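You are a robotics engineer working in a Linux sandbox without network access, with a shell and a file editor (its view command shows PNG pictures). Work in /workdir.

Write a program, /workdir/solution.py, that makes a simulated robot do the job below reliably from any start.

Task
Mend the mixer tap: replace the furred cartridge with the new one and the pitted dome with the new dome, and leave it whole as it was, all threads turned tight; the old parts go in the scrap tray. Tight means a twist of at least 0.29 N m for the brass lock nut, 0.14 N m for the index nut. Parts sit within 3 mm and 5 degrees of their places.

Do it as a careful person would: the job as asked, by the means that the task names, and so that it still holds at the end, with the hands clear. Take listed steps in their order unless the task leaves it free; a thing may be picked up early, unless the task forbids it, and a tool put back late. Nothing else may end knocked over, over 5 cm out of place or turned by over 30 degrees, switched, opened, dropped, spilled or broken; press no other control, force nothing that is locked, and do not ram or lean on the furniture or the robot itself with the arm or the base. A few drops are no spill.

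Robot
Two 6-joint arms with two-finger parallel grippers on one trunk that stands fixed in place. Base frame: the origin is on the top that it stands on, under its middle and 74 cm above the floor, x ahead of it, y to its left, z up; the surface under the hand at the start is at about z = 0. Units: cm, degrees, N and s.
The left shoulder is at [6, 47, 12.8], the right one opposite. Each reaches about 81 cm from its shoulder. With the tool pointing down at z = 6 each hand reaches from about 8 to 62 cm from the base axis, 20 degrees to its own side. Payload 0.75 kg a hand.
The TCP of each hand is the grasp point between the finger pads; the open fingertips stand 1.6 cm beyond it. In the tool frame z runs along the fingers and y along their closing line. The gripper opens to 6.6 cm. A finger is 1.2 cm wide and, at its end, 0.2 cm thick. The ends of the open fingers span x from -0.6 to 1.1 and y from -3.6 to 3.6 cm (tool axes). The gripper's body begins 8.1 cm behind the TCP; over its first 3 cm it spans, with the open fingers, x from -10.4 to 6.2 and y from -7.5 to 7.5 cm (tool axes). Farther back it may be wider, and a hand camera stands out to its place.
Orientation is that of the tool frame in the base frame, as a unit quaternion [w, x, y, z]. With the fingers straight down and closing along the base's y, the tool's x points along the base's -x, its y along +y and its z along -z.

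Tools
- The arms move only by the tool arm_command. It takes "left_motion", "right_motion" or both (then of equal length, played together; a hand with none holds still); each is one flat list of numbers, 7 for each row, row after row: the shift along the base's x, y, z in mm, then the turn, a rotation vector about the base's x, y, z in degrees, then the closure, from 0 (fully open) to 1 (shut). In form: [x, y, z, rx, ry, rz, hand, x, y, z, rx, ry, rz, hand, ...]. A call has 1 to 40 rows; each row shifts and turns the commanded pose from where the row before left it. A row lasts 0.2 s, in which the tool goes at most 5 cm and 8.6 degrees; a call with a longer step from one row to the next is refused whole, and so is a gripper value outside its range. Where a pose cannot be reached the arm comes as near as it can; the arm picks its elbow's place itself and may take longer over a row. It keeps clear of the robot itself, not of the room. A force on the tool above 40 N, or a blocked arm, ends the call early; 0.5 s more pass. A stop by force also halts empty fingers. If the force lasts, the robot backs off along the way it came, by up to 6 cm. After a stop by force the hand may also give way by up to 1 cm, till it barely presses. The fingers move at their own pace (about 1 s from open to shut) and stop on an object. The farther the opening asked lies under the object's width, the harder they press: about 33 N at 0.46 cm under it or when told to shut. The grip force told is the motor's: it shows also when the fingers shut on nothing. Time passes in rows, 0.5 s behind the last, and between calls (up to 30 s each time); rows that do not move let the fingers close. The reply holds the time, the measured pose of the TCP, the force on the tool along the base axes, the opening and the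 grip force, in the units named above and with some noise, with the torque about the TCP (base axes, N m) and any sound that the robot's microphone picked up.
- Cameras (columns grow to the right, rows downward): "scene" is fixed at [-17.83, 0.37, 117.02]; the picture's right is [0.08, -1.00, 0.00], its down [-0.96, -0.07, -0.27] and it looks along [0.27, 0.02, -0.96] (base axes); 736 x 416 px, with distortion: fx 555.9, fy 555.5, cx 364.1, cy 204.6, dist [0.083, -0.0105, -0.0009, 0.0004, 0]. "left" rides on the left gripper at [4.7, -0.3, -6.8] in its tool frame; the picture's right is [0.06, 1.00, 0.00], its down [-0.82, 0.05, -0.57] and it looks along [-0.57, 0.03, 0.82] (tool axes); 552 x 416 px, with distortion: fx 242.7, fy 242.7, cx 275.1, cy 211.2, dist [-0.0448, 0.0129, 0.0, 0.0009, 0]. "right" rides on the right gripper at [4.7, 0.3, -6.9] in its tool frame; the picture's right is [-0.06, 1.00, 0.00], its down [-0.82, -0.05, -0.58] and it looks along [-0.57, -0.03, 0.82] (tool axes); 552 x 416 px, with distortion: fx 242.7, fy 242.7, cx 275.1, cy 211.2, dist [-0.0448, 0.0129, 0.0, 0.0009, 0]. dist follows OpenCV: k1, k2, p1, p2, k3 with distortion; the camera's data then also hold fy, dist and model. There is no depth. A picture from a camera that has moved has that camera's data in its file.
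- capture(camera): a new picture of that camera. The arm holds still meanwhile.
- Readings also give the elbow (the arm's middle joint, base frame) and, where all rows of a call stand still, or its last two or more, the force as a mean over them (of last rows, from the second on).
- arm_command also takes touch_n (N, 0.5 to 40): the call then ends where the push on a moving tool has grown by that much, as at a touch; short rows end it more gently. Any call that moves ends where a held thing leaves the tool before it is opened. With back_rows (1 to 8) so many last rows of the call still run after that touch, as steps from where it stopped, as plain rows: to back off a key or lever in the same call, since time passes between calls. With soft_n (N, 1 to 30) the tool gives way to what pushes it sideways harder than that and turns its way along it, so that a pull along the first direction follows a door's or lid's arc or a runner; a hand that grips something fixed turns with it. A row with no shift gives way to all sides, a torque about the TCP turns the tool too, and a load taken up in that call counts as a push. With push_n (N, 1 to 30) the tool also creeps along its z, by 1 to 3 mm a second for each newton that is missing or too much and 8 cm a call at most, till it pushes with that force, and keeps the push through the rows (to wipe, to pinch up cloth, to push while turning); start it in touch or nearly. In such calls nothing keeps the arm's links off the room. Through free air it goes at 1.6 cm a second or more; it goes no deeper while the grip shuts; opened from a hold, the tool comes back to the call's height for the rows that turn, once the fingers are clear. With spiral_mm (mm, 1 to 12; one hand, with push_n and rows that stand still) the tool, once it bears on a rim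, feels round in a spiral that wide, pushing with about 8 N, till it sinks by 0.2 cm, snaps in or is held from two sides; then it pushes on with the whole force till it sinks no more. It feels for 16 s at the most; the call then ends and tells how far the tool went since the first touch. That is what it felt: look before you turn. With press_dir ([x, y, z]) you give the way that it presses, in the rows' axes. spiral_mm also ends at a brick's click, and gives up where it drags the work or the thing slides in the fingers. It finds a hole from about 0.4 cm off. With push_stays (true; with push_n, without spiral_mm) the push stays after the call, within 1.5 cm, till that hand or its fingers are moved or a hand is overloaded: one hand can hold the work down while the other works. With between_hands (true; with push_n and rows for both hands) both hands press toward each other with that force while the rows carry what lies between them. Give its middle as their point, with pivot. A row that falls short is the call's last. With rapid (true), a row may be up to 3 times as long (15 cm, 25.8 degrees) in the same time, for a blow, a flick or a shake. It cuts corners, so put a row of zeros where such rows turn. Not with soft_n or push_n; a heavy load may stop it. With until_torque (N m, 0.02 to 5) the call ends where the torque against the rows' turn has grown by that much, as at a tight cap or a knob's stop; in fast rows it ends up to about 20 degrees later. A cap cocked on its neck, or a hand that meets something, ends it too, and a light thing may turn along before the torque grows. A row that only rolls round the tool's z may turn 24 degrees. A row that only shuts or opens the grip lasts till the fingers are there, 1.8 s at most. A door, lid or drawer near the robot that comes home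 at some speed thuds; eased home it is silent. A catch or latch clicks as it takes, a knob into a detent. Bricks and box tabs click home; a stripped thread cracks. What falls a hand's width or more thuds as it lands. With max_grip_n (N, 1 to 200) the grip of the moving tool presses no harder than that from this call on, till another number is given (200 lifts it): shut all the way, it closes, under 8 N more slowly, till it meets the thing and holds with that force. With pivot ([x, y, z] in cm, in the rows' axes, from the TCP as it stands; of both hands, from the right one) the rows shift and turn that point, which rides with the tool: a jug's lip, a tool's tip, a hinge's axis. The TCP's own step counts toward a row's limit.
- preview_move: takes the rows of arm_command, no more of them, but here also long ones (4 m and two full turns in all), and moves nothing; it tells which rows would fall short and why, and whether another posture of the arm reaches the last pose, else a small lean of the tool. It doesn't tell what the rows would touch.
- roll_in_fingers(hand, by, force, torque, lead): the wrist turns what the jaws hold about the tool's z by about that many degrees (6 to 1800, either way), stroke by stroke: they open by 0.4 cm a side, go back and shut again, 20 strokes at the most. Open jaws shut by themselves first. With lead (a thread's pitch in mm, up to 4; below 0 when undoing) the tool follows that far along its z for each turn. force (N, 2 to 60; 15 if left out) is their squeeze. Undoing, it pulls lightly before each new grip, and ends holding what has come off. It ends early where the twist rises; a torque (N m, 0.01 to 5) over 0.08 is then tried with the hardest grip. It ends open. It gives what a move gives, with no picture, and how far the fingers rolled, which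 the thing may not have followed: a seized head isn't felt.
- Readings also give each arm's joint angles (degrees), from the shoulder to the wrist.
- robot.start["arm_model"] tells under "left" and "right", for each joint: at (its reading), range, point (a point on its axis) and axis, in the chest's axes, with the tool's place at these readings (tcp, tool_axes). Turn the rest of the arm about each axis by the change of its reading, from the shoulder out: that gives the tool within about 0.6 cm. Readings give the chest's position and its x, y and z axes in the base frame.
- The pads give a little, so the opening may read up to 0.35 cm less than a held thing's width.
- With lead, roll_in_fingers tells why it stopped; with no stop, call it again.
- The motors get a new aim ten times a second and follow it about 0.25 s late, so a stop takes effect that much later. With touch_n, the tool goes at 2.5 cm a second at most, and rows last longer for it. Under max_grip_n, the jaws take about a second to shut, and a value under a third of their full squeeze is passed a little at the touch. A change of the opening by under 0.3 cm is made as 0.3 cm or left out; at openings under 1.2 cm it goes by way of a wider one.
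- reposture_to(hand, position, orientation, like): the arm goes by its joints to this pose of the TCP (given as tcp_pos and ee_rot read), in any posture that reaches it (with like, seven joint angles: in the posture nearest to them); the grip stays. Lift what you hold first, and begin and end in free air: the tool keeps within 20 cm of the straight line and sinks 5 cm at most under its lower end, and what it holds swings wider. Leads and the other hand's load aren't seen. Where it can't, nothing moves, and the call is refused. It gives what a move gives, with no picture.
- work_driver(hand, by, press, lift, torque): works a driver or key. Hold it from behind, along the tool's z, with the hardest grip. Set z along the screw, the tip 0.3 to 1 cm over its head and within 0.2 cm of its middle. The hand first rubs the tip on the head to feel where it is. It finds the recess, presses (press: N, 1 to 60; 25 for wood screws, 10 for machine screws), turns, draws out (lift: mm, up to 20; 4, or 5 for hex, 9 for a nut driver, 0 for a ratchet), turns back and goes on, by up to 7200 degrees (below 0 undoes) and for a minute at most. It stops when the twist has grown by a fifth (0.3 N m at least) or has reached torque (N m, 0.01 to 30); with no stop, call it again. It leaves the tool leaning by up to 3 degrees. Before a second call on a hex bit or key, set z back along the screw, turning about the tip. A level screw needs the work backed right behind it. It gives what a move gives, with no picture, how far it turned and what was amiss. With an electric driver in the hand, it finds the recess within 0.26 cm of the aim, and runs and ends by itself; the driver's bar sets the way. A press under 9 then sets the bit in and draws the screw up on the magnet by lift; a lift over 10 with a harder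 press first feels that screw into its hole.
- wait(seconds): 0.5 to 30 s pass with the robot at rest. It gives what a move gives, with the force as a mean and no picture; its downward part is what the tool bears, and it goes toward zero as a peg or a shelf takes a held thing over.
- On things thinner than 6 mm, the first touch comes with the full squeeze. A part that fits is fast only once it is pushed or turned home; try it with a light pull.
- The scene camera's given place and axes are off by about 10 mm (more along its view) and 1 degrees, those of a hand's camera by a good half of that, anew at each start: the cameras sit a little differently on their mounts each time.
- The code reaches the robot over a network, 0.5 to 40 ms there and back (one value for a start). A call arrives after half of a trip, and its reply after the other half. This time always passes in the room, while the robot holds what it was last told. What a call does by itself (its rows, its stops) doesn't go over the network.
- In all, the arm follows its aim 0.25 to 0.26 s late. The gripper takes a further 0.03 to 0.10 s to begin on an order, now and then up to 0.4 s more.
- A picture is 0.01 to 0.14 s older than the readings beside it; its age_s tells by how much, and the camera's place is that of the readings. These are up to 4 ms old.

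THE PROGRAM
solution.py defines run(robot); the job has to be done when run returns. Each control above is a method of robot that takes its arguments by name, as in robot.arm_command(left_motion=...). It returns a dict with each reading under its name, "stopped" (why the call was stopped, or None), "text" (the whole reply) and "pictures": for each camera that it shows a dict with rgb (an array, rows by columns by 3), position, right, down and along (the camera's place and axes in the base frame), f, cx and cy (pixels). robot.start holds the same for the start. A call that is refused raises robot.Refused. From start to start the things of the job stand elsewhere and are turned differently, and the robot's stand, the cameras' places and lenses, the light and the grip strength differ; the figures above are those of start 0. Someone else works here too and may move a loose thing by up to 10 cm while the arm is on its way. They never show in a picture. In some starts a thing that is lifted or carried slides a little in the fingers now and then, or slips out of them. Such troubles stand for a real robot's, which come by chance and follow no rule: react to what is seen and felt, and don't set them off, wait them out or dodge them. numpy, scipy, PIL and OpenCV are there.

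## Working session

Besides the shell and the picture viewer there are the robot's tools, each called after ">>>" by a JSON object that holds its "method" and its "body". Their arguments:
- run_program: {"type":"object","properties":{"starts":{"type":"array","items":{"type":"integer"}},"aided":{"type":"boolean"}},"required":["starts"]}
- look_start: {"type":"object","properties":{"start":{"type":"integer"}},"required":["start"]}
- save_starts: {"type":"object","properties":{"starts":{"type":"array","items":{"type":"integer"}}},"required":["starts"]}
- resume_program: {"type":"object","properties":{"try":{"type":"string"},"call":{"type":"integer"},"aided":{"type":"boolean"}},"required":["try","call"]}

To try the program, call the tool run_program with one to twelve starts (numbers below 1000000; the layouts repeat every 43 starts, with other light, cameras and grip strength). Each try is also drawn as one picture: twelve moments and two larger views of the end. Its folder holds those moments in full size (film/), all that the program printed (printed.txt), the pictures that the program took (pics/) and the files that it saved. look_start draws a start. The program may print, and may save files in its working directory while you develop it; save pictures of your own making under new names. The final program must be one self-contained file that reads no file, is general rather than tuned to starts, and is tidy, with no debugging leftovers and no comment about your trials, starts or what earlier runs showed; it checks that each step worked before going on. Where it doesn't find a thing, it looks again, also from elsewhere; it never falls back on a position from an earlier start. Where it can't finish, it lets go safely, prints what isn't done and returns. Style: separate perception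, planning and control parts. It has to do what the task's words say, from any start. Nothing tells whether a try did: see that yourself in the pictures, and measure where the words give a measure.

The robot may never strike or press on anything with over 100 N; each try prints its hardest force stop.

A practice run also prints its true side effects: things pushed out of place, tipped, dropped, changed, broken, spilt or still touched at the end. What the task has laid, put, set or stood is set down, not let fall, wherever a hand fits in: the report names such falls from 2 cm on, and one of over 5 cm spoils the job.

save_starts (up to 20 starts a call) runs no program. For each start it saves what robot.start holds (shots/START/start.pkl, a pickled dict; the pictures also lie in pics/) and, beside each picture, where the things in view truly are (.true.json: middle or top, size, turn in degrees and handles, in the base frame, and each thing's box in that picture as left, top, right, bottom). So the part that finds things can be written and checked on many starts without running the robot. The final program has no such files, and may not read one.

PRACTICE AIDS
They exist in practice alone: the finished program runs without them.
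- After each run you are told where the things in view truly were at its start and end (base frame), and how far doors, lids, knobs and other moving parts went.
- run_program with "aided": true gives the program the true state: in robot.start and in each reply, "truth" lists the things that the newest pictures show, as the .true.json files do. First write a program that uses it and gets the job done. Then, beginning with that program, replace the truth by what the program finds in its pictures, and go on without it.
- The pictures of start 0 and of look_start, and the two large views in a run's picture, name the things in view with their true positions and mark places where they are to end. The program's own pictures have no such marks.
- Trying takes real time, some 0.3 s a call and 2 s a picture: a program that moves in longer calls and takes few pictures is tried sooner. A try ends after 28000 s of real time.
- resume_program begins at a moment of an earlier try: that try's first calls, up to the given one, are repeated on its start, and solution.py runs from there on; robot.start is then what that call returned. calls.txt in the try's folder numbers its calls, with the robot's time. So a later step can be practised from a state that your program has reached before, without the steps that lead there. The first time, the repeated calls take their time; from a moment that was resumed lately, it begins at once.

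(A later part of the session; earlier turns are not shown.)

```bash
cd /workdir/dev && cat p4_hand.py
```

```text
class Hand(Arm):
    """An arm with its camera: it looks, carries parts, and works on the tap."""

    GRIP_FORCE = 30.0
    HOVER = 3.5
    STROKE = 235.0
    SURE, LIKELY = 0.28, 0.18

    def __init__(self, robot, side, bench):
        super().__init__(robot, side, ArmModel(robot.start, side))
        self.bench, self.calibration = bench, Calibration(self.model)
        self.calibrated = False
        self.part, self.hold = None, None

    # --- looking ---

    def picture(self):
        self.rest(2)
        return self.robot.capture(camera=self.side)["pictures"][self.side]["rgb"]

    def look(self, past_load=True):
        rgb = self.picture()
        covered = finger_shadows(self.model.lens, self.model.mount(), self.width)
        if self.part and past_load:
            points = self.model.mount().to_local(surface(self.part.shape, self.hold) * [1.1, 1.1, 1])
            covered.append(cv2.convexHull(self.model.lens.project(points).astype(np.float32))[:, 0])
        view = View(rgb, self.model.lens, self.model.camera(self.q), covered, self.q)
        if self.calibrated and past_load and view.camera.p[2] > 20:
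            self.bench.note(view)
        return view

    def look_at(self, target, turned=0.0, height=None):
        """A picture of `target` from above, or aslant from this height; or None.

        The camera is `turned` from outward, or by less where the arm doesn't get there."""
        obstacles = self.bench.hazards(target, self.chain.shoulder) if height else self.bench.obstacles()
        outward, sides = heading(target - self.chain.shoulder), [0.0]
        if self.part:  # look past the held part, on a side that it leaves free
            across = surface(self.part.shape, self.hold)[:, 1]
            sides = [side for side in (14.0, -14.0) if side * (across.max() + across.min()) > -14.0]
        for share in (1.0, 0.6, 0.3) if turned else (1.0,):
            pose = viewpoint(self.model, obstacles, target, outward + share * turned,
                             20 if height else 0, height or max(self.carry_height, 24.0), sides)
            if pose and self.way_to(pose):
                with suppress(Barred):
                    self.go(pose)
                    return self.look()
        return None

    def look_round(self, target, turns, height=None):
        return list(filter(None, (self.look_at(target, turned, height) for turned in turns)))

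    def measure(self, part, near, reach):
        """The pose of a part that stands on the level of `near`, in a new picture; or None."""
        sightings = find(self.look(), part.shape, near, reach, count=3, guesses=[near])
        return sightings[0].pose if sightings[0].score > self.LIKELY else None

    def see_on_tap(self, part):
        """The pose of the tap's topmost part, or None. One picture will do only where the part shows
        near its seat and is expected there; else it is seen from three sides."""
        seat, rise, views = self.bench.seat(part, self.tap), Bench.MOST_PROUD + 0.5, []
        for turned in (None, 70, -70):
            if turned is not None:
                self.go(self.over_tap(max(self.pose.p[2], self.bench.top + 2.6), self.outward + turned))
            views.append(self.look())
            if self.bench.proud < 1.0:
                sighting = find_on_tap(views[-1], part.shape, seat, rise)
                if sighting.score > self.SURE and sighting.pose.p[2] < part.seat + 0.8:
                    return sighting.pose
        sighting = find_leaning(views, part.shape, seat, rise)
        return sighting.pose if sighting.score > self.SURE else None

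    def inspect(self):
        """Measure how the held part sits in the fingers; returns whether it shows there."""
        closing = self.pose.R[:, 1]
        ahead = unit(np.cross(closing, UP))
        frame = Pose(self.pose.p, np.c_[ahead, closing, np.cross(ahead, closing)])
        view = self.look(past_load=False)
        view.camera = frame.inverse() @ view.camera
        sighting = find_held(view, self.part.shape, frame.inverse() @ self.pose @ self.hold)
        if sighting.score > self.SURE:
            self.hold = self.pose.inverse() @ frame @ sighting.pose
        return sighting.score > self.SURE

    # --- calibrating ---

    def wake(self):
        """Open the hand at a safe height and find out how its camera sits."""
        self.anchor()
        self.open()
        for pose in survey_poses(self.model)[-2:] + [rest_pose(self.model)]:
            self.glide(pose)
            if self.calibration.fit_fingers(self.picture(), self.width) > 0.6:
                return
        raise Trouble("the fingers don't show in the hand's camera")

    def _views_of_tap(self, stations):
        views = []
        for back, z, turned, pitch in stations:
            point = at_height(self.tap, z) - level(self.outward) * back
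            pose = self.model.reaching(hand_pose(point, self.outward + turned, pitch))
            if pose is not None:
                self.go(pose)
                views.append(self.look())
        return views

    def calibrate(self, guess, spread, shape, height):
        """Calibrate the arm on the tap, whose topmost part has this shape; returns the pictures, or None."""
        fit = self.calibration
        fit.marks, self.model.errors[:6] = [], 0.0
        fit.expect_tap(guess, spread, 10.0)
        views = self._views_of_tap([(14, 30, 0, 20), (9, 29, 0, 5), (5, 29, 45, 0), (5, 29, -45, 0)])
        fit.fit_tap(views, shape, height, reach=6.0, screws=0)
        if len(fit.marks) < 2:
            return None
        if LEVER in self.bench.mounted and self.bench.tap is None:
            lever = spin(views, LEVER.shape, standing(at_height(self.tap, LEVER.seat)))
            fit.expect_tap(standing(self.tap, heading(lever.R[:, 0]) - SPOUT_HEADING), spread, 10.0)
        fit.fit_tap(views, shape, height, reach=2.0, screws=14)
        fit.fit_tap(views, shape, height, reach=1.5, screws=6)
        views += self._views_of_tap([(1, 25, -110, 0), (0, 25, -55, 0), (0, 25, 0, 0), (0, 25, 55, 0), (1, 25, 110, 0),
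                                     (12, 24.5, 0, 25)])
        for reach, screws in ((1.5, 9), (0.8, 3)):
            fit.fit_tap(views, shape, height, reach, screws)
        self.calibrated = fit.quality() >= 14
        return views if self.calibrated else None

    @property
    def tap(self):
        """The foot of the tap's axis, as this hand has measured it."""
        return self.calibration.tap_pose().p

    @property
    def outward(self):
        """The heading from the shoulder to the tap."""
        return heading(self.tap - self.chain.shoulder)

    # --- moving about ---

    @property
    def foot(self):
        """The held part's foot."""
        return self.pose.to_world(self.hold.p)

    @property
    def carry_height(self):
        return self.bench.top + 1.6 + (np.linalg.norm(self.hold.p) if self.part else 1.6)

    def way_to(self, goal):
        return route(self.model, self.q, goal, self.carry_height, self.width, self.bench.obstacles())

    def go(self, goal):
        """Rise, make up for any height that is still missing, cross, and come down to `goal`."""
        vias = self.way_to(goal)
        if vias is None:
            raise Trouble("a pose is out of reach")
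        for via, step in ((vias[0], 2.0), *((via, 3.0) for via in vias)):
            if self.astray(via):
                self.glide(via, step)
            if not self.anchored:
                self.anchor()
        if self.astray(goal):
            self.glide(goal, step=1.5)

    def astray(self, pose):
        return np.linalg.norm(self.error(pose)) > 0.4 or np.linalg.norm(rotvec_of(pose.R @ self.pose.R.T)) > 2

    def rise(self):
        above = Pose(at_height(self.pose.p, max(self.pose.p[2], self.carry_height)), self.pose.R)
        self.go(self.model.reaching(above) or above)

    def retreat(self):
        """Go to the rest pose; where no straight way leads there, swing round to it."""
        if not self.anchored and self.pose.p[2] > self.carry_height:
            self.anchor()
        if not self.way_to(rest_pose(self.model)):
            with suppress(Trouble):
                self.rise()
            path = swing_to_rest(self.model, self.q, self.width, self.bench.obstacles())
            if path:
                self.travel(path)
        self.go(rest_pose(self.model))

    def placing(self, place, rise=0.0):
        """The pose of the hand at which the held part is so far above `place`."""
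        return place.shifted(UP * rise) @ self.hold.inverse()

    # --- picking up and setting down ---

    def grip(self, part, place, grasp, opening=None):
        """Come down on the part at `place`, aiming by the camera if it stands, and shut the fingers."""
        self.open(opening or part.opening)
        self.go(self.hover_over(grasp))
        floor = place.p[2]
        for _ in range(0 if leans(place) else 3):
            seen = self.measure(part, Pose(at_height(place.p, floor), place.R), 3.0)
            if seen is None or np.linalg.norm((seen.p - place.p)[:2]) > 1.8 or seen.R[:, 0] @ place.R[:, 0] < 0.98:
                raise Trouble(f"the {part.name} is not where it was")
            shift, place = seen.p - place.p, seen
            grasp = grasp.shifted(shift)
            if np.linalg.norm(shift[:2]) < 0.25:
                break
            self.settle(self.hover_over(grasp), within=0.08)
        self._come_down(part, place, grasp)
        self.shut_on(part, 0.93 * part.shape.height if by_ends(self.hold) else part.width)

    def grip_on_tap(self, part, yaw):
        """Grip the tap's topmost part, with this yaw unless it leans; returns its pose, or None if it isn't there."""
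        self.open(part.opening)
        self.go(self.over_tap(max(part.seat + part.grip + 3.0, self.bench.top + 2.0), yaw))
        place = self.see_on_tap(part)
        if place is None:
            return None
        if leans(place):
            grasp = leaning_grasp(self.model, part, place)
        else:
            rise = place.p[2] - part.seat
            grasp = self.on_axis(part.seat + part.grip + (rise if rise > 0.25 else 0.0), yaw)
            place = standing(grasp.p - UP * part.grip, heading(place.R[:, 0]))
        if np.linalg.norm(rotvec_of(grasp.R @ self.pose.R.T)) > 10:
            self.go(self.hover_over(grasp))
        self._come_down(part, place, grasp)
        if self.close(self.GRIP_FORCE) < 1.0:
            self.rise_from(part)
            return None
        self.check_grip(part, part.width)
        return place

    def _come_down(self, part, place, grasp):
        self.settle(self.hover_over(grasp), within=0.08)
        if self.slide(grasp, 4.0, step=0.7) > 0.5:
            raise Trouble(f"something is in the way of the fingers at the {part.name}")
        self.settle(grasp, within=0.06)
        self.hold = self.pose.inverse() @ place

    def hover_over(self, grasp):
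        poses = [grasp.shifted(UP * rise) for rise in (self.HOVER, 3.0, 2.5, 2.0)]
        return next(filter(self.model.at_ease, poses), poses[-1])

    def shut_on(self, part, width):
        self.close(self.GRIP_FORCE)
        self.check_grip(part, width)

    def check_grip(self, part, width):
        if abs(self.width - width) > 0.3:
            raise Trouble(f"the fingers don't hold the {part.name}")
        self.held = self.width

    def carry(self, part):
        """The gripped part is free: lift it a little and see how it sits."""
        self.part = part
        self.bench.loose.pop(part, None)
        self.bench.fallen.discard(part)
        if part in self.bench.mounted:
            self.bench.take_off(part)
            rise = self.bench.top + 0.8 - self.foot[2]
        else:
            rise = 4.0
            clear = lever_way_out(self.model, self.bench.obstacles(), self.pose, self.hold) if part is LEVER else None
            if clear:
                self.glide(clear, step=0.6)
        self.glide(self.model.reaching(self.pose.shifted(UP * max(rise, 0.3)), bend=0.0) or self.pose, step=0.6)
        self.inspect()

    def release(self, width):
        self.relax()
        self.part = None
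        self.open(min(width, MAX_OPENING))

    def let_go(self):
        """Lower whatever the fingers hold until it rests, and open them."""
        if self.held:
            self.slide(self.pose.shifted(-UP * (self.foot[2] + 1.0 if self.part else 2.0)), 3.0, step=0.4)
        self.release(max(self.width + 1.2, 4.0))

    def set_down(self, place):
        """Lower the held part until it rests at `place`, let go and see that it stands."""
        part, bench = self.part, self.bench
        self.go(self.placing(place, 3.5))
        self.inspect()
        self.settle(self.placing(place, 1.2), self.hold.p, within=0.12)
        self.slide(self.placing(place, -1.0), 3.0, step=0.2)
        if self.foot[2] - place.p[2] > 1.6:
            raise Trouble(f"the {part.name} meets something before it stands")
        place = bench.loose[part] = Pose(at_height(self.foot, place.p[2]), place.R)
        bench.fallen.add(part)
        self.release(self.width + (0.7 if by_ends(self.hold) else 1.2))
        self.glide(self.pose.shifted((-self.pose.R[:, 2] if by_ends(self.hold) else UP) * self.HOVER), step=0.8)
        if not leans(place):
            seen = self.measure(part, place, 2.0)
            if seen is None:
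                raise Trouble(f"the {part.name} doesn't stand where it was put")
            bench.loose[part] = Pose(at_height(seen.p, place.p[2]), seen.R)
            bench.fallen.discard(part)

    def turn_over(self, place, poses):
        """Turn over the lever, which lies on its back: roll the hand till the bar hangs down, stand the bar on its
        tip, and swing the hub down about that, so that it swivels between the pads."""
        grasp, lifted, rolled, on_tip, *swing = poses
        self.grip(LEVER, place, grasp)
        self.glide(lifted, step=1.0)
        self.glide(rolled, step=1.0)
        self.slide(on_tip.shifted(-UP), 3.0)
        for pose in swing:
            self.lean(pose, 4.0)
        self.slide(self.pose.shifted(-UP), 3.0)
        self.release(LEVER.opening)
        self.glide(self.pose.shifted(UP * self.HOVER), step=0.8)

    # --- working on the tap ---

    def on_axis(self, z, yaw):
        return hand_pose(at_height(self.tap, z), yaw)

    def over_tap(self, z, yaw):
        pose = self.model.reaching(self.on_axis(z, yaw))
        if pose is None:
            raise Trouble("the tap is out of reach")
        return pose

    def stroke_yaw(self, way):
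        """The yaw from which a full stroke can be turned: `way` is 1 to tighten and -1 to undo."""
        return self.outward + way * self.STROKE / 2

    def rises(self, travel, force):
        """Pull the gripped part straight up; returns whether it comes along by `travel`."""
        return self.slide(self.pose.shifted(UP * travel), force, step=0.35) < 0.3

    def _grip_again(self, part, z, way):
        """Let go of the nut, turn back for a new stroke and grip it at the height z."""
        self.release(part.width + 1.1)
        goal = self.on_axis(z, self.stroke_yaw(way))
        self.roll(self.model.joints_for(goal)[5] - self.q[5])
        self.settle(goal, within=0.06)
        self.shut_on(part, part.width)

    def unscrew(self, part):
        """Undo the gripped nut under a steady light pull, so that it rises as soon as it is free."""
        thread = THREADS[part]
        for stroke in range(1, int(thread.turns * 360 / self.STROKE) + 7):
            free = self.pose.p[2] + 0.25
            self.lean(self.pose.shifted(UP * (0.2 if self.stretched else 0.35)), -4.0)
            for _ in range(5):
                if self.pose.p[2] < free:
                    self.roll(-self.STROKE / 5)
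            self.press(UP * 0.3)
            if self.pose.p[2] > free and self.rises(0.9, 7.0):
                return
            risen = min(stroke * self.STROKE / 360, thread.turns) * thread.pitch
            self._grip_again(part, part.seat + part.grip + risen, -1)
        raise Trouble(f"the {part.name} doesn't come off its thread")

    def lower_onto_tap(self, attitude):
        """Lower the held part along the tap's axis until it rests, feeling round where it catches."""
        def over(offset, z):
            return self.placing(Pose(at_height(self.tap + offset, z), attitude))

        fitting = FITTINGS[self.part]
        force = fitting.force if abs(upright_pitch(self.hold)) < 12 else min(fitting.force, 8.0)
        above = over(0, max(fitting.entry, self.bench.top) + 1.3)
        self.go(self.model.reaching(above) or above)
        start = max(fitting.entry, self.bench.top) + 0.5
        offsets = [0, 0] + [level(a) * r for r, step in ((0.15, 90), (0.3, 60)) for a in range(0, 360, step)]
        for offset in offsets:
            if not self.inspect() or self.hold.inverse().p[2] < self.part.grip - 0.7:
                raise Trouble(f"the {self.part.name} doesn't sit right in the fingers")
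            for z in sorted({min(start, max(self.foot[2], fitting.entry + 0.5)), fitting.entry + 0.5}, reverse=True):
                if self.model.joints_for(over(offset, z)) is not None:
                    self.settle(over(offset, z), self.hold.p, within=0.04 if z < fitting.entry + 0.6 else 0.15)
            self.slide(over(offset, fitting.entry - 0.8), min(force, 6.0), step=0.2)
            if self.foot[2] < fitting.entry - 0.2:
                self.slide(over(0, self.part.seat - 0.5), force, step=0.3)
                if self.foot[2] < fitting.deep and np.linalg.norm((self.foot - self.tap)[:2]) < 0.7:
                    return
            self.slide(over(offset, fitting.entry + 0.5), 25.0, step=0.4)
        raise Trouble(f"the {self.part.name} doesn't go onto the tap")

    def _tighten(self, thread, running, step):
        """One stroke. Returns how far it turned and, once the nut is tight, the twist beyond the `running` one."""
        turned, firm = 0.0, []
        while turned < self.STROKE - 1:
            angle = min(3.0 if firm else step, self.STROKE - turned)
            self.roll(angle)
            turned += angle
            if self.twist - np.median(running) < 0.65 * thread.tight:
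                firm = []
                running.append(self.twist)
                continue
            firm.append(self.steady_twist() - np.median(running))
            slipping = len(firm) >= 6 and np.mean(firm[-3:]) < np.mean(firm[-6:-3]) + 0.005
            if firm[-1] > 1.6 * thread.tight or (slipping and np.mean(firm[-4:]) > 1.15 * thread.tight):
                return turned, max(firm)
        return turned, None

    def screw_on(self, part):
        """Turn the gripped nut, which rests on its thread, till it proves tight in two grips; returns the twist."""
        thread, total, running, was_tight = THREADS[part], 0.0, [0.1] * 3, False
        while total < (thread.turns + 4) * 360:
            self.lean(self.pose, 1.5)
            early = total + self.STROKE < 0.66 * thread.turns * 360
            turned, twist = self._tighten(thread, running, 3.0 if was_tight else 40.0 if early else 10.0)
            total += turned
            if twist:
                self.roll(-1.0)
            if twist and was_tight and turned < 45:
                self.release(part.opening)
                if total < 0.55 * thread.turns * 360:
                    raise Trouble(f"the {part.name} jams on its thread")
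                return twist
            was_tight = bool(twist)
            self._grip_again(part, part.seat + part.grip + 0.15, 1)
        raise Trouble(f"the {part.name} doesn't get tight")

    def rise_from(self, part):
        """Take the open fingers straight up from the tap's topmost part."""
        self.open(part.opening)
        above = Pose(at_height(self.pose.p, part.seat + self.bench.proud + part.grip + 3.0), self.pose.R)
        self.glide(self.model.reaching(above) or above, step=0.8)

    def push_home(self, part):
        """Press on a face of the tap's topmost part with both fingertips, till it snaps in or goes no farther."""
        near = np.linalg.norm((self.pose.p - self.tap)[:2]) < 3 and abs(self.q[5]) < 150
        yaw = yaw_of(self.pose) if near else self.outward
        seated = self.on_axis(part.seat + PUSHES[part].face + 1.6, yaw)
        above = seated.shifted(UP * (self.bench.proud + 1.5))
        self.go(above.shifted(UP * 0.5))
        self.open(PUSHES[part].opening)
        self.settle(above, within=0.06)
        self.slide(seated.shifted(-UP * 0.6), 28.0, step=0.25, until="snap")
        proud = -self.error(seated)[2]
        self.relax()
        self.glide(self.pose.shifted(UP * 2.0), step=0.8)
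        if proud > 0.4:
            raise Trouble(f"the {part.name} doesn't go home")
        self.bench.proud = 0.0
```

```bash
cd /workdir/dev && cat p3_arm.py; cat replay.py; cat x_dev.py; cat mk.sh
```

```text
# ======================================================================================
# Control
# ======================================================================================


class Arm:
    """Moves one arm in the calibrated frame.

    A joint follows its aim only outside a window of friction and sag. The arm keeps track of
    the aim, learns the edges of each window, and aims past the goal by the edge it moves on.
    """

    WINDOWS = [[-0.3, -1.7, -1.1, -0.12, -0.25, -0.4], [0.25, -0.5, 0.1, 0.12, 0.1, 0.35]]
    DOUBT = np.array([0.8, 1.5, 1.5, 0.8, 1.0, 1.0])  # how far the true edges may lie from those
    GIVE = np.array([0.18, 0.18, 0.17, 2.0, 2.0, 2.0])  # degrees for each N m
    FOLDING = np.array([0.0, -0.53, 1.0, 0.0, -0.47, 0.0])  # draws the hand back toward the shoulder
    MOST_LAG = 3.5
    ROWS_PER_CALL, ROLL_PER_ROW = 40, 23.5

    def __init__(self, robot, side, model):
        self.robot, self.side, self.model, self.chain = robot, side, model, model.chain
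        self.edges = np.array(self.WINDOWS)
        self.held, self.heard = None, []
        self._read(robot.start)
        self.closure = float(np.clip(1 - self.width / MAX_OPENING, 0, 1))
        self.aim, self.anchored = self.q + self.edges.mean(0), False

    # --- readings ---

    def _read(self, reply):
        self.heard += [sound for line in reply["text"].splitlines() if line.startswith("heard:")
                       for sound in line[6:].replace(",", " ").split()]
        self.q = self.chain.joints_in(reply)
        self.width = reply[self.side + "_grip_width"]
        self.force = np.array(reply[self.side + "_wrist_force"])
        self.torque = np.array(reply[self.side + "_wrist_torque"])

    @property
    def pose(self):
        return self.model.tool(self.q)

    @property
    def stretched(self):
        """A nearly straight arm takes longer to follow its aim, and is stiffer."""
        return self.aim[2] < 50

    @property
    def twist(self):
        """The torque that the hand exerts about its own axis, joint friction included."""
        return float(-self.torque @ self.chain.forward(self.q).R[:, 2])

    def steady_twist(self):
        readings = [self.twist]
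        for _ in range(2):
            self.rest(1)
            readings.append(self.twist)
        return float(np.mean(readings))

    def _call(self, name, **arguments):
        try:
            reply = getattr(self.robot, name)(**arguments)
        except self.robot.Refused as refusal:
            self.aim, self.anchored = self.q + self.edges.mean(0), False
            raise Trouble(f"the robot refused a move ({refusal})") from None
        self._read(reply)
        stopped = reply["stopped"] or "commanded pose is now" in reply["text"] or "out of reach" in reply["text"]
        if stopped:  # the robot has dropped its aim
            self.aim, self.anchored = self.q.copy(), False
        if self.held is not None and self.width < self.held - 0.45:
            self.held = None
            raise Trouble("the part left the fingers")
        if stopped and "robot's body" in reply["text"]:
            raise Barred("the hand came too near the robot's body")
        if stopped:
            raise Stopped("the arm was stopped on its way")

    def _send(self, rows, **options):
        for first in range(0, len(rows), self.ROWS_PER_CALL):
            motion = [float(v) for row in rows[first:first + self.ROWS_PER_CALL] for v in (*row, self.closure)]
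            self._call("arm_command", **{self.side + "_motion": motion}, **options)

    def _follow(self, aims):
        """Lead the aim through these joint angles, one row each where the row limits allow."""
        rows, q, pose = [], self.aim, self.chain.forward(self.aim)
        for aim in aims:
            end = self.chain.forward(aim)
            length = max(np.linalg.norm(end.p - pose.p) / 4.5, np.linalg.norm(rotvec_of(end.R @ pose.R.T)) / 8.2)
            for joints in np.linspace(q, aim, int(length) + 2)[1:]:
                step = self.chain.forward(joints)
                rows.append(np.r_[(step.p - pose.p) * 10, rotvec_of(step.R @ pose.R.T)])
                pose = step
            q = aim
        self.aim = np.array(q)
        self._send(rows + [np.zeros(6)] * (2 if self.stretched else 0))

    def anchor(self):
        """In free air: give the robot an absolute aim, so that it is known exactly again."""
        self.edges = np.array(self.WINDOWS)
        self.edges[:, 1] += 0.03 * (45 - np.linalg.norm((self.pose.p - self.chain.shoulder)[:2]))
        aim = self.q + self.edges.mean(0)
        if aim[2] < Chain.STRAIGHT_ELBOW:
            aim += (Chain.BENT_ELBOW - aim[2]) * self.FOLDING
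        pose = self.chain.forward(aim)
        x, y, z, w = Rotation.from_matrix(pose.R).as_quat().tolist()
        self.aim, self.anchored = aim, True
        self._call("reposture_to", hand=self.side, position=(pose.p - self.chain.shifted).tolist(),
                   orientation=[w, x, y, z], like=np.insert(aim * self.chain.signs, 2, 0.0).tolist())

    # --- moves ---

    def travel(self, path):
        """Run through these joint readings, each joint aimed on the edge that it moves on."""
        lag, last, aims = self.aim - self.q, self.q, []
        ways = np.zeros(6)
        for q in path:
            moving = np.abs(q - last) > 0.04
            if not aims:
                moving &= np.abs(path[min(2, len(path) - 1)] - last) > 0.07
            ways = np.where(moving, np.sign(q - last), ways)
            lag = np.where(moving, np.where(ways > 0, self.edges[1], self.edges[0]), lag)
            if not aims:
                aims.append(last + lag)
            last = np.where(moving, q, last)
            aims.append(last + lag)
        before = self.q
        self._follow(aims)
        self._learn(ways, self.q - before)
        if np.abs(self.aim - self.q).max() > self.MOST_LAG:  # the reckoning of the aim has drifted
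            self.anchored = False

    def _learn(self, ways, moved):
        if min(self.q[2], self.aim[2]) < Chain.BENT_ELBOW - 4:  # there the joints part from the aim for other reasons
            return
        lag = self.aim - self.q
        for joint in np.flatnonzero(ways):
            side = int(ways[joint] > 0)
            change = np.clip(lag[joint] - self.edges[side, joint], -0.8, 0.8)
            if abs(moved[joint]) > 0.1 or change * ways[joint] > 0:
                self.edges[side, joint] += 0.7 * change
            if abs(moved[joint]) > 4 and joint in (1, 2):
                self.edges[1 - side, joint] += 0.5 * change
        self.edges = self.WINDOWS + np.clip(self.edges - self.WINDOWS, -self.DOUBT, self.DOUBT)

    def glide(self, goal, step=3.0):
        """Move the tool to `goal` along a straight line, `step` cm to a row."""
        path = self.model.line(self.q, goal, step)
        if path is None:
            raise Trouble("a pose is out of reach")
        try:
            self.travel(path)
        except Barred:  # step away, or the next move would be barred as well
            away = min((at_height(self.pose.p - body, 0) for body in (MAST_PLACE, self.chain.shoulder)),
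                       key=np.linalg.norm)
            self.press(unit(away) * 1.5)
            raise

    def error(self, goal, point=(0, 0, 0)):
        return goal.to_world(point) - self.pose.to_world(point)

    def settle(self, goal, point=(0, 0, 0), within=0.04):
        """Bring a point of the tool to where it is at `goal`; the last bit with the wrist alone.

        Friction makes the joints move in jerks, so the longer it takes, the more is let pass."""
        for slack in np.maximum(1.0, np.linspace(0.4, 3.4, 21)):
            error = self.error(goal, point)
            aside, lean = np.linalg.norm(error[:2]), np.linalg.norm(rotvec_of(goal.R @ self.pose.R.T)[:2])
            if aside > max(0.3, within * slack) or abs(error[2]) > 0.25 * slack or lean > 1.2 * slack:
                self.glide(goal, step=1.0)
            elif aside > within * slack:
                self.nudge(error, point)
            else:
                return
        raise Trouble("the hand doesn't come to its place")

    def nudge(self, shift, point=(0, 0, 0)):
        """Shift a point of the tool sideways by a little, with the two light wrist joints."""
        pose, points, axes = self.chain.links(self.q + self.model.offsets)
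        jacobian = np.cross(axes[3:5], pose.to_world(point) - points[3:5])[:, :2].T
        q = self.q.copy()
        q[3:5] += np.clip(np.degrees(np.linalg.lstsq(jacobian, shift[:2], rcond=None)[0]), -1.5, 1.5)
        self.travel([q])

    def lean(self, goal, force):
        """Aim at `goal` while the tool also presses down with about `force` (below 0: pulls up)."""
        q = self.chain.inverse(goal, self.q + self.model.offsets)
        if q is None:
            raise Trouble("a pose is out of reach")
        pose, points, axes = self.chain.links(q)
        torques = np.cross(axes, (pose.p - points) / 100) @ (-UP * force)
        q -= self.model.offsets
        way = np.clip((q - self.q) / 0.1 + torques / 2, -1, 1)
        lag = self.edges.mean(0) + way * (self.edges[1] - self.edges[0]) / 2
        self.anchored = False
        self._follow([(self.aim + q + lag + self.GIVE * torques) / 2, q + lag + self.GIVE * torques])

    def slide(self, goal, limit, step=0.3, until=None):
        """Go straight down or up to `goal` with at most `limit` N, or `until` that sound; returns the shortfall."""
        way = np.sign(goal.p[2] - self.pose.p[2])
        force = 0.0
        for _ in range(80):
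            z, before = self.pose.p[2], self.q
            left = (goal.p[2] - z) * way
            if left < 0.05 or until in self.heard:
                break
            ahead = min(step, left)
            try:
                self.lean(Pose(at_height(goal.p, z + way * ahead), goal.R), -way * force)
            except Stopped:
                break
            gone = (self.pose.p[2] - z) * way
            if gone < 0.15 * ahead + 0.01 and (-way * self.force[2] - 3.0 > limit or force > 1.6 * limit):
                break
            if force == 0 and gone > 0.8 * ahead:
                self._learn(np.sign(self.q - before) * (np.abs(self.q - before) > 0.15), self.q - before)
            elif gone > ahead + 0.3:
                force = 0.0
            else:
                force = max(0.0, force + np.clip(3.0 * (1 - gone / ahead), -8.0, 0.25 * limit + 0.5))
        return (goal.p[2] - self.pose.p[2]) * way

    def relax(self):
        """Stop pressing or pulling; a stop by the robot does that just as well."""
        with suppress(Stopped):
            self._follow([(self.aim + self.q + self.edges.mean(0)) / 2, self.q + self.edges.mean(0)])

    def press(self, shift):
        """Move the aim itself, which sets the force on whatever the tool bears against."""
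        pose, rows = self.chain.forward(self.aim), int(np.linalg.norm(shift) / 0.25) + 1
        aims = [self.aim]
        for k in range(1, rows + 1):
            aims.append(self.chain.inverse(pose.shifted(np.asarray(shift) * k / rows), aims[-1]))
            if aims[-1] is None:
                raise Trouble("a pose is out of reach")
        self.anchored = False
        self._follow(aims[1:])

    def roll(self, angle):
        """Turn about the tool's own axis; positive is clockwise as the hand sees it."""
        rows = int(np.ceil(abs(angle) / self.ROLL_PER_ROW))
        axis = self.chain.forward(self.aim).R[:, 2]
        self.aim = self.aim + np.r_[np.zeros(5), angle]
        self._send([np.r_[0, 0, 0, axis * angle / rows]] * rows)

    def rest(self, rows=3):
        self._send([np.zeros(6)] * rows)

    def open(self, width=MAX_OPENING):
        self.held, self.closure = None, float(np.clip(1 - width / MAX_OPENING, 0, 1))
        self.rest(1)

    def close(self, force):
        """Shut the fingers on a thing; returns its width."""
        self.held, self.closure = None, 1.0
        self._send([np.zeros(6)], max_grip_n=force)
        return self.width
import sys,pickle,glob,os,re
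exec(''.join(open('/workdir/dev/'+f).read() for f in ['p0_geometry.py','p1_see.py','p2_plan.py','p3_arm.py','p4_hand.py','p5_job.py']))
np.set_printoptions(precision=2,suppress=True,linewidth=200)
P={p.name:p for p in [INDEX_NUT,LEVER,LOCK_NUT,OLD_DOME,NEW_DOME,OLD_CARTRIDGE,NEW_CARTRIDGE]}
class R: pass
def load(run,upto=40):
    run='/workdir/runs/'+run; M=pickle.load(open(run+'/meta.pkl','rb')); r=R(); r.start=M['start']; job=Job(r); b=job.bench; h=job.right; model=h.model; model.errors=M['errors']
    pics=sorted([f for f in os.listdir(run+'/pics') if f.endswith('png') and not f.startswith('000_')],key=lambda f:int(f.split('_')[0]))
    V={m['pic']:m for m in M['meta'] if m['kind']=='view'}
    def view(n):
        m=V[n]; return View(cv2.imread(run+'/pics/'+pics[n-1])[...,::-1],(job.left if m['side']=='left' else h).model.lens,Pose(*m['cam']) if m['side']=='left' else model.camera(m['q']),m['covered'],m['q'])
    l=next(l for l in open(run+'/log.txt') if ' TAP ' in l); num=lambda s:np.array(s.replace(',',' ').split(),float)
    m=re.search(r'TAP \[(.*?)\]/(\S+).*lever (\S+) tray \[(.*?)\]/(\S+)',l)
    b.tap=standing(num(m[1]),float(m[2])); b.lever_heading=float(m[3]); b.tray=standing(num(m[4]),float(m[5]))
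    for name,p in re.findall(r"\('([a-z ]+)', array\(\[(.*?)\]",l): b.loose[P[name]]=standing(num(p))
    for n in V:
        if n<=upto and V[n]['q'] is not None and Pose(*V[n]['cam']).p[2]>20: b.note(view(n))
        if n==20: b.find_easel()
    return job,view


# ---- development harness: logging only ----
import pickle,time,traceback,os,resource
np.set_printoptions(precision=2, suppress=True, linewidth=220)
LOGF=None; META=[]; DEV=dict(n=0,truth=None,job=None,depth=0,pic=0,t=0)
def log(*a):
    global LOGF
    if LOGF is None: LOGF=open('log.txt','w')
    print('%4d'%DEV['n']+' '*DEV['depth'],*a,file=LOGF); LOGF.flush()
class Spy:
    def __init__(s,robot): s.robot=robot; s.start=robot.start; s.Refused=robot.Refused
    def __getattr__(s,name):
        def f(**kw):
            DEV['n']+=1; r=getattr(s.robot,name)(**kw)
            if name=='capture': DEV['truth']=r.get('truth'); DEV['pic']+=1; return r
            extra=[l for l in r['text'].split('\n') if l and not l.startswith(('head pan','t:','left_','right_','chest','right joints allow','left joints allow','stops so far','taken'))]
            if extra: log('TEXT',name,extra)
            DEV['t']=r['t']
            return r
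        return f
def fmt(x):
    if isinstance(x,Part): return x.name
    if isinstance(x,Shape): return next((p.name for p in ALLP if p.shape is x),'shape')
    if isinstance(x,Pose): return '%s/%.0f'%(x.p,heading(x.R[:,0])) if x.R[2,2]>0.5 else '%s/side%.0f'%(x.p,heading(x.R[:,2])) if x.R[2,2]>-0.3 else '%s/y%.0f/t%.0f'%(x.p,yaw_of(x),np.degrees(np.arccos(min(1,-x.R[2,2]))))
    if isinstance(x,Sighting): return '%s s%.2f'%(fmt(x.pose),x.score)
    if isinstance(x,Grasp): return '%s room %.1f'%(fmt(x.pose),x.room)
    if isinstance(x,float): return '%.2f'%x
    if isinstance(x,np.ndarray): return str(x) if x.size<=6 and x.ndim==1 else '.'
    if isinstance(x,(list,tuple)): return '['+', '.join(fmt(v) for v in x[:3])+']'
    if isinstance(x,(View,Hand,Job,ArmModel)) or callable(x): return getattr(x,'side','') or '.'
    return str(x)
ALLP=[INDEX_NUT,LEVER,LOCK_NUT,OLD_DOME,NEW_DOME,OLD_CARTRIDGE,NEW_CARTRIDGE]
def truth_of(part):
    for t in DEV['truth'] or []:
        if part.name in t['name'] and 'centre' in t:
            c=np.array([*t['centre'][:2],t['foot_top_z'][0]],float)
            if part is LEVER: c-=level(t['yaw']+270)*3.45
            return c,t['yaw']+270,t['tilt']
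def traced(cls,name,enter=False,after=None):
    f=getattr(cls,name)
    def g(*a,**k):
        if enter: log('>',name,*map(fmt,a[1:])); DEV['depth']+=1
        try: r=f(*a,**k)
        except Trouble as e:
            if not getattr(e,'told',0): e.told=1; log('!! TROUBLE in',name,e,'p',DEV['job'].hand.pose.p,'w',DEV['job'].hand.width)
            raise
        finally: DEV['depth']-=enter
        if not enter: log(name,*map(fmt,a[1:]),'->',fmt(r),*(after(a,r) if after else ()))
        return r
    setattr(cls,name,g)
for n in('tip_up','survey','remove','discard','stand_up','seek_fallen','seek_standing','install','pick','detach','park','scrap','mount','locate','locate_tray','free_hand','sits','check_scrap','locate_neighbours'): traced(Job,n,True)
for n in('plan_pick','plan_put'): traced(Job,n)
for n in('grip','grip_on_tap','set_down','unscrew','screw_on','lower_onto_tap','push_home','calibrate','turn_over'): traced(Hand,n,True)
def vs(h,part,pose):
    t=truth_of(part)
    if not t or pose is None: return ()
    T=DEV.get('tap'); return ('TRUE',t[0],'tilt',t[2],'err',pose.p-t[0]-(h.tap-T if T is not None else 0))
traced(Hand,'measure',after=lambda a,r:vs(a[0],a[1],r))
traced(Hand,'inspect',after=lambda a,r:(a[0].part.name,'hold',a[0].hold.p,'pitch %.1f'%upright_pitch(a[0].hold),'s%.2f'%DEV['held'].score,*vs(a[0],a[0].part,a[0].pose@a[0].hold)))
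traced(Hand,'slide',after=lambda a,r:('p',a[0].pose.p,'F',a[0].force))
traced(Hand,'close'); traced(Hand,'see_on_tap',after=lambda a,r:('s%.2f'%DEV['ontap'].score,*vs(a[0],a[1],r))); traced(Hand,'_tighten',after=lambda a,r:('z %.2f'%a[0].pose.p[2],np.array(DEV.pop('tw',[])[-22:])))
traced(Calibration,'fit_fingers'); traced(Calibration,'swing')
traced(Calibration,'fit_tap',after=lambda a,r:([len(m[1]) for m in a[0].marks],'q',a[0].quality(),a[0].model.errors,a[0].tap))
_roll=Hand.roll
def roll(s,a,**k):
    r=_roll(s,a,**k)
    if 0<a<50: DEV.setdefault('tw',[]).append(s.twist)
    return r
Hand.roll=roll
_settle=Hand.settle
def settle(s,g,point=(0,0,0),**k):
    n=DEV['n']; _settle(s,g,point,**k)
    if DEV['n']-n>8: log('settle slow',DEV['n']-n,s.error(g,point),'elbow %.0f'%s.q[2])
Hand.settle=settle
_find,_held,_ontap=find,find_held,find_on_tap
def find_on_tap(view,shape,seat,rise):
    r=DEV['ontap']=_ontap(view,shape,seat,rise); META.append(dict(kind='ontap',pic=view.pic,shape=fmt(shape),near=tuple(seat),reach=rise,cam=tuple(view.camera),res=[(tuple(r.pose),r.score)])); return r
_read=Arm._read
def read(s,r):
    _read(s,r)
    if hasattr(s,'aim'):
        st=[f.name for f in traceback.extract_stack() if f.name not in('g','read','_call','_send','_follow','f','<lambda>')][-4:]
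        DEV.setdefault('cf',open('steps.txt','w')) if 'cf' not in DEV else 0
        print(DEV['n'],s.side[0],'/'.join(st),s.pose.p,'j6 %.0f'%s.q[5],'F',s.force,'tw %.2f w %.2f'%(s.twist,s.width),'lag',s.aim-s.q,file=DEV['cf'],flush=True)
Arm._read=read
def find(view,shape,near,reach,*a,**k):
    r=_find(view,shape,near,reach,*a,**k); META.append(dict(kind='find',pic=view.pic,shape=fmt(shape),near=tuple(near),reach=reach,cam=tuple(view.camera),res=[(tuple(x.pose),x.score) for x in r]))
    if DEV['job'].bench.tap and 'locate' in ''.join(x.name for x in traceback.extract_stack()) or reach in(3.,2.): log('   find',view.pic,fmt(shape),fmt(r))
    return r
def find_held(view,shape,exp):
    r=DEV['held']=_held(view,shape,exp); META.append(dict(kind='held',pic=view.pic,shape=fmt(shape),near=tuple(exp),cam=tuple(view.camera),res=[(tuple(r.pose),r.score)])); return r
_vinit=View.__init__
def vinit(s,rgb,lens,camera,covered=(),joints=None):
    _vinit(s,rgb,lens,camera,covered,joints); s.pic=DEV['pic']; h=DEV['job'].hand
    META.append(dict(kind='view',pic=s.pic,lens=lens.__dict__,cam=tuple(camera),covered=covered,q=joints,side=h.side,w=h.width,tool=tuple(h.pose),errors=h.model.errors.copy(),truth=DEV['truth'],tap=h.tap))
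View.__init__=vinit
_survey=Job.survey
def survey(s):
    T={t['name']:t for t in s.robot.start.get('truth',[])}
    _survey(s); b=s.bench
    if 'index nut' in T: DEV['tap']=at_height(T['index nut']['centre'],0)
    log('TAP',fmt(b.tap),'true',DEV.get('tap'),'lever %.1f'%b.lever_heading,'tray',fmt(b.tray),T.get('scrap tray',{}).get('centre'),[(p.name,v.p,T.get(p.name,{}).get('centre')) for p,v in b.loose.items()])
    im=np.zeros((*b.bare.shape,3),np.uint8); im[b.seen]=90; im[b.bare]=(90,160,210); im[b.white&~b.bare]=255; im=cv2.resize(im,None,fx=5,fy=5,interpolation=0)
    for P,col in((b.clutter(),None),(b.things(),(0,160,0))):
        for x,y,z in P[np.argsort(P[:,2])]: cv2.circle(im,(int((y+72.5)*5),int((x+14.5)*5)),1,col or ((0,0,255) if z>5 else (255,0,0)),-1)
    cv2.imwrite('map.png',im[::-1,::-1])
Job.survey=survey
_jinit=Job.__init__
def jinit(s,robot): _jinit(s,robot); DEV['job']=s
Job.__init__=jinit
_steps=Job.steps
Job.steps=lambda s:_steps(s)[:globals().get('NSTEPS',99)]
_run=run
for _n in ('survey','persist'):
    def _w(f):
        def g(*a,**k):
            try: return f(*a,**k)
            except Trouble: raise
            except Exception: log('CRASH',traceback.format_exc()); raise
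        return g
    setattr(Job,_n,_w(getattr(Job,_n)))
def run(robot):
    t0=time.time(); c0=time.process_time()
    try: _run(Spy(robot))
    except Exception: log(traceback.format_exc()); raise
    finally:
        log('END t',DEV['t'],'real %.0f cpu %.0f mem %.0f'%(time.time()-t0,time.process_time()-c0,resource.getrusage(resource.RUSAGE_SELF).ru_maxrss/1024))
        h=DEV['job'].right; pickle.dump(dict(meta=META,errors=h.model.errors,tap=h.tap,start={k:v for k,v in robot.start.items()}),open('meta.pkl','wb'))
_lean=find_leaning
def find_leaning(views,shape,seat,rise):
    r=_lean(views,shape,seat,rise); a=r.pose.R[:,2]; part=next(p for p in ALLP if p.shape is shape)
    log('find_leaning',[v.pic for v in views],fmt(r),'tilt %.0f dir %.0f'%(np.degrees(np.arccos(a[2])),heading(a)),'mid',r.pose.to_world(UP*shape.height/2),[(t['centre'],t['tilt']) for t in DEV['truth'] or [] if part.name in t['name']]); return r
_carry=Hand.carry
def carry(s,part):
    done=DEV.setdefault('dropped',set())
    if part.name in globals().get('DROP',()) and part not in done and part in s.bench.mounted:
        done.add(part); rng=np.random.default_rng(int(os.getcwd().split('start')[-1])*100+ALLP.index(part))
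        lo,hi={INDEX_NUT:(1.2,3.2),LEVER:(2,4),OLD_DOME:(3,4.8),LOCK_NUT:(3,4.8),OLD_CARTRIDGE:(3.6,5.2)}[part]
        z=part.seat+rng.uniform(lo,hi); off=level(rng.uniform(0,360))*rng.uniform(0.05,0.15 if part is INDEX_NUT else 0.25)
        s.part=part; s.bench.take_off(part)
        goal=s.pose.shifted(at_height(s.tap+off,z)-s.foot); goal=s.model.reaching(goal)
        s.glide(goal,0.6); s.settle(goal); log('DROP',part.name,'foot',s.foot-s.tap)
        s.open(min(6.6,part.width+1.0)); s.rest(4); raise Trouble('test drop')
    return _carry(s,part)
Hand.carry=carry
_lower=Hand.lower_onto_tap
def lower(s,turned):
    part=s.part; done=DEV.setdefault('dropped2',set())
    if part.name in globals().get('DROP2',()) and part not in done:
        done.add(part); rng=np.random.default_rng(int(os.getcwd().split('start')[-1])*100+50+ALLP.index(part))
        z=FITTINGS[part].entry+rng.uniform(0.2,1.3); off=level(rng.uniform(0,360))*rng.uniform(0.05,0.15 if part is INDEX_NUT else 0.25)
        above=s.placing(Pose(at_height(s.tap,max(FITTINGS[part].entry,s.bench.top)+1.3),turned)); s.go(s.model.reaching(above) or above); s.inspect()
        goal=s.placing(Pose(at_height(s.tap+off,z),turned)); goal=s.model.reaching(goal)
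        s.settle(goal,s.hold.p); log('DROP',part.name,'foot',s.foot-s.tap)
        s.open(min(6.6,part.width+1.0)); s.rest(4); raise Trouble('test drop')
    return _lower(s,turned)
Hand.lower_onto_tap=lower

def tmid(part): return [(t['centre'],t['tilt']) for t in DEV['truth'] or [] if part.name in t['name']]
_bf=best_fit
def best_fit(views,shape,poses,shifts,spread):
    r=_bf(views,shape,poses,shifts,spread); DEV.setdefault('bf',[]).append(r)
    for v in views: META.append(dict(kind='fit',pic=v.pic,shape=fmt(shape),cam=tuple(v.camera),res=[(tuple(r.pose),r.score)]))
    return r
_ff=find_fallen
def find_fallen(views,shape,spot):
    DEV['bf']=[]; t=time.process_time(); out=_ff(views,shape,spot); r=next((s for s in DEV['bf'] if s.pose is out),max(DEV['bf'],key=lambda s:s.score)); part=next(p for p in ALLP if p.shape is shape)
    del META[-len(DEV['bf'])*len(views):]
    for v in views: META.append(dict(kind='fallen',pic=v.pic,shape=fmt(shape),cam=tuple(v.camera),spot=spot,pics=[w.pic for w in views],res=[(tuple(r.pose),r.score)]))
    log('find_fallen',[v.pic for v in views],spot,fmt(r),'all',['%.2f'%s.score for s in DEV['bf']],'mid',r.pose.to_world(UP*shape.height/2),tmid(part),'%.0fs'%(time.process_time()-t),'OK' if out else 'NO'); return out
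_fc=find_covered
_patches=patches
def patches(m):
    r=_patches(m); DEV['areas']=[round(float(p.sum())*0.09,1) for p in r if p.sum()*0.09>0.5]; return r
def find_covered(views,vacant,shape):
    height=shape.radius; r=_fc(views,vacant,shape); log('areas',DEV['areas'],'largest %.0f'%(5*shape.size*shape.radius)); META.append(dict(kind='covered',pic=-1,pics=[v.pic for v in views],vacant=vacant,height=height,res=[])); log('find_covered',[v.pic for v in views],[tuple(np.round(p[:2],1).tolist()) for p in r]); return r
_fg=fallen_grasp
def fallen_grasp(model,obstacles,part,place,pitches):
    r=_fg(model,obstacles,part,place,pitches)
    if 'plan_put' not in ''.join(x.name for x in traceback.extract_stack()) and part.name in globals().get('ENDS',()) and on_side(place) and _eg(model,obstacles,part,place) and part not in DEV.get('ends',()): r=None
    if 'plan_put' not in ''.join(x.name for x in traceback.extract_stack()): log('fallen_grasp',len(pitches),fmt(r))
    return r
_eg=end_grasp
def end_grasp(*a):
    r=_eg(*a); log('end_grasp',fmt(r)); DEV.setdefault('ends',[]).append(a[2]); return r
_lwo=lever_way_out
def lever_way_out(m,o,g,h):
    r=_lwo(m,o,g,h); log('lever_way_out',r and r.p-g.p); return r
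traced(Bench,'admits')
_sib=spot_is_bare
def spot_is_bare(v,sh,p):
    r=_sib(v,sh,p); log('spot_is_bare',v.pic,r); return r
def knock(job):
    h=job.hand; part=h.part; done=DEV.setdefault('knocked',set())
    names=globals().get('KNOCK',()); start=int(os.getcwd().split('start')[-1])
    if not names or part.name!=names[start%len(names)] or part in done: return
    done.add(part); rng=np.random.default_rng(start*100+80+ALLP.index(part))
    off=level(rng.uniform(*globals().get('KDIR',(20,110))))*rng.uniform(2.0,5.0)
    goal=h.model.reaching(h.pose.shifted(at_height(h.tap+off,h.foot[2]+0.5)-h.foot))
    h.glide(goal,1.0); log('KNOCK',part.name,h.foot-h.tap); h.open(min(6.6,part.width+1.4)); h.rest(8); raise Trouble('test drop')
def spill(job):
    knock(job)
    """FALL={name:(tilt,height)}: let the part topple onto a bare spot, once."""
    h=job.hand; part=h.part; done=DEV.setdefault('fell',set())
    if part.name not in globals().get('FALL',{}) or part in done: return
    done.add(part); tilt,z=FALL[part.name]; rng=np.random.default_rng(int(os.getcwd().split('start')[-1])*100+70+ALLP.index(part))
    spot=job.bench.parking_spots(part,h.chain.shoulder,[])[0].p
    for k in range(400):
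        goal=hand_pose(spot+UP*(z+part.grip+k//100),rng.uniform(0,360),upright_pitch(h.hold)+(tilt-k//100*6 if tilt>0 else 0))
        if tilt<0 and k==0: z+=0
        if tilt<0: goal=Pose(goal.p,turn((goal@h.hold).R[:,0]*tilt*rng.choice([-1,1]))@goal.R)
        q=h.model.joints_for(goal)
        if q is not None and abs(q[5])<160 and clearance(h.model,q,6.6,job.bench.obstacles())>1.5 and route(h.model,h.q,goal,h.carry_height,h.width,job.bench.obstacles()): break
    else: log('no spill pose'); return
    h.go(goal); log('SPILL',part.name,h.foot); h.open(min(6.6,part.width+1.4)); h.rest(8); raise Trouble('test drop')
for n in('park','scrap','mount'):
    def wrapn(f):
        def g(s,*a): spill(s); return f(s,*a)
        return g
    setattr(Job,n,wrapn(getattr(Job,n)))
_use=Job.use
def use(s,h):
    if h is not s.hand: log('USE',h.side)
    _use(s,h)
Job.use=use
#!/bin/bash
cd /workdir/dev; cat "$@" > ../solution.py; python3 -m py_compile ../solution.py
```

```bash
cd /workdir/runs/087_start484 && cat printed.txt; grep -n "TROUBLE\|plan_pick\|USE\|find_fallen\|admits" log.txt | tail -50
```

```text
The part left the fingers; trying again.
A pose is out of reach; trying again.
A pose is out of reach; trying again.
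A pose is out of reach; trying again.
A pose is out of reach; trying again.
A pose is out of reach; trying again.
Stopped: a pose is out of reach. Not done: taking off the index nut, taking off the lever, scrapping the pitted dome, taking off the lock nut, scrapping the furred cartridge, fitting the new cartridge, tightening the lock nut, fitting the new dome, fitting the lever, tightening the index nut, checking the scrap tray.
33: 193   !! TROUBLE in park the part left the fingers p [23.87 -9.98 24.39] w 0.0
43: 223      find_fallen [27, 28, 29] [25.15  9.7   0.  ] [24.24  9.85  1.42]/side163 s0.17 all ['0.00', '0.17', '0.09'] mid [23.48 10.09  1.42] [] 1s NO
46: 250      find_fallen [33, 34, 35] [29.45 -0.3   0.  ] [28.44 -0.05  0.73]/side-94 s0.24 all ['0.00', '0.24', '0.08'] mid [28.38 -0.84  0.73] [] 1s NO
47: 266      find_fallen [36, 37, 38] [24.9   5.23  4.3 ] [23.54  3.98  5.68]/side47 s0.11 all ['0.00', '0.11', '0.08'] mid [24.09  4.57  5.68] [] 1s NO
52: 303      find_fallen [45, 46, 47] [20.94 11.67  0.  ] [20.66 12.44  0.97]/side171 s0.13 all ['0.00', '0.13', '0.05'] mid [19.87 12.57  0.97] [] 1s NO
55: 328      find_fallen [51, 52, 53] [  6.27 -23.93   0.  ] [  6.31 -24.28   1.29]/side-10 s0.26 all ['0.00', '0.26', '0.16'] mid [  7.1  -24.42   1.29] [] 1s NO
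56: 344      find_fallen [54, 55, 56] [  4.44 -24.64   0.  ] [  5.45 -23.7    1.54]/side-160 s0.39 all ['0.00', '0.39', '0.31'] mid [  4.7  -23.98   1.54] [] 1s OK
57: 344      admits index nut [  5.45 -23.7    1.54]/side-160 0.00 -> False
58: 355      find_fallen [57, 58] [-0.67  7.73  0.  ] [-0.48  6.74  1.58]/side-101 s0.19 all ['0.00', '0.19', '0.05'] mid [-0.64  5.96  1.58] [] 1s NO
63: 392      find_fallen [65, 66, 67] [  7.65 -25.2    0.  ] [  6.59 -24.22   1.33]/side-8 s0.17 all ['0.00', '0.17', '0.11'] mid [  7.38 -24.33   1.33] [] 1s NO
80: 454      find_fallen [83, 84] [-7.54 13.05  0.  ] [-7.46 13.41 -0.27]/-0 s0.42 all ['0.42', '0.30', '0.47'] mid [-7.46 13.41  0.53] [] 1s OK
81: 454      admits index nut [-7.46 13.41 -0.27]/-0 0.00 -> True
82: 454   plan_pick right index nut [-7.46 13.41 -0.27]/-0 False -> [-7.46 13.41  1.73]/y60/t40 room 1.0
83: 454   plan_pick right index nut [-7.46 13.41 -0.27]/-0 -> [-7.46 13.41  1.73]/y60/t40 room 1.0
85: 455    !! TROUBLE in grip a pose is out of reach p [-1.01 10.98 12.91] w 4.0
94: 478      find_fallen [87, 88] [-7.69 13.5   0.  ] [-7.48 13.42 -0.26]/-0 s0.48 all ['0.48', '0.27', '0.49'] mid [-7.48 13.42  0.54] [] 1s OK
95: 478      admits index nut [-7.48 13.42 -0.26]/-0 0.00 -> True
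96: 478   plan_pick right index nut [-7.48 13.42 -0.26]/-0 False -> [-7.48 13.42  1.74]/y60/t40 room 1.1
97: 478   plan_pick right index nut [-7.48 13.42 -0.26]/-0 -> [-7.48 13.42  1.74]/y60/t40 room 1.1
99: 479    !! TROUBLE in grip a pose is out of reach p [-1.22 11.73 12.48] w 4.0
108: 503      find_fallen [91, 92] [-7.6 13.5  0. ] [-7.44 13.39 -0.22]/-0 s0.45 all ['0.45', '0.28', '0.46'] mid [-7.44 13.39  0.58] [] 1s OK
109: 503      admits index nut [-7.44 13.39 -0.22]/-0 0.00 -> True
110: 503   plan_pick right index nut [-7.44 13.39 -0.22]/-0 False -> [-7.44 13.39  1.78]/y60/t40 room 1.0
111: 503   plan_pick right index nut [-7.44 13.39 -0.22]/-0 -> [-7.44 13.39  1.78]/y60/t40 room 1.0
113: 504    !! TROUBLE in grip a pose is out of reach p [-0.97 11.75 12.6 ] w 4.0
122: 527      find_fallen [95, 96] [-7.64 13.46  0.  ] [-7.5  13.4  -0.28]/-0 s0.46 all ['0.46', '0.28', '0.47'] mid [-7.5  13.4   0.52] [] 1s OK
123: 527      admits index nut [-7.5  13.4  -0.28]/-0 0.00 -> True
124: 527   plan_pick right index nut [-7.5  13.4  -0.28]/-0 False -> [-7.5  13.4   1.72]/y60/t40 room 1.1
125: 527   plan_pick right index nut [-7.5  13.4  -0.28]/-0 -> [-7.5  13.4   1.72]/y60/t40 room 1.1
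127: 528    !! TROUBLE in grip a pose is out of reach p [-1.09 11.73 12.57] w 4.0
136: 554      find_fallen [99, 100] [-7.69 13.5   0.  ] [-7.52 13.42 -0.29]/-0 s0.46 all ['0.46', '0.27', '0.49'] mid [-7.52 13.42  0.51] [] 1s OK
137: 554      admits index nut [-7.52 13.42 -0.29]/-0 0.00 -> True
138: 554   plan_pick right index nut [-7.52 13.42 -0.29]/-0 False -> [-7.52 13.42  1.71]/y60/t40 room 1.1
139: 554   plan_pick right index nut [-7.52 13.42 -0.29]/-0 -> [-7.52 13.42  1.71]/y60/t40 room 1.1
141: 555    !! TROUBLE in grip a pose is out of reach p [-1.37 11.59 12.36] w 4.0
150: 579      find_fallen [103, 104] [-7.69 13.5   0.  ] [-7.5  13.42 -0.27]/-0 s0.47 all ['0.47', '0.25', '0.47'] mid [-7.5  13.42  0.53] [] 1s OK
151: 579      admits index nut [-7.5  13.42 -0.27]/-0 0.00 -> True
152: 579   plan_pick right index nut [-7.5  13.42 -0.27]/-0 False -> [-7.5  13.42  1.73]/y60/t40 room 1.1
153: 579   plan_pick right index nut [-7.5  13.42 -0.27]/-0 -> [-7.5  13.42  1.73]/y60/t40 room 1.1
155: 580    !! TROUBLE in grip a pose is out of reach p [-1.17 11.72 12.65] w 4.0
```

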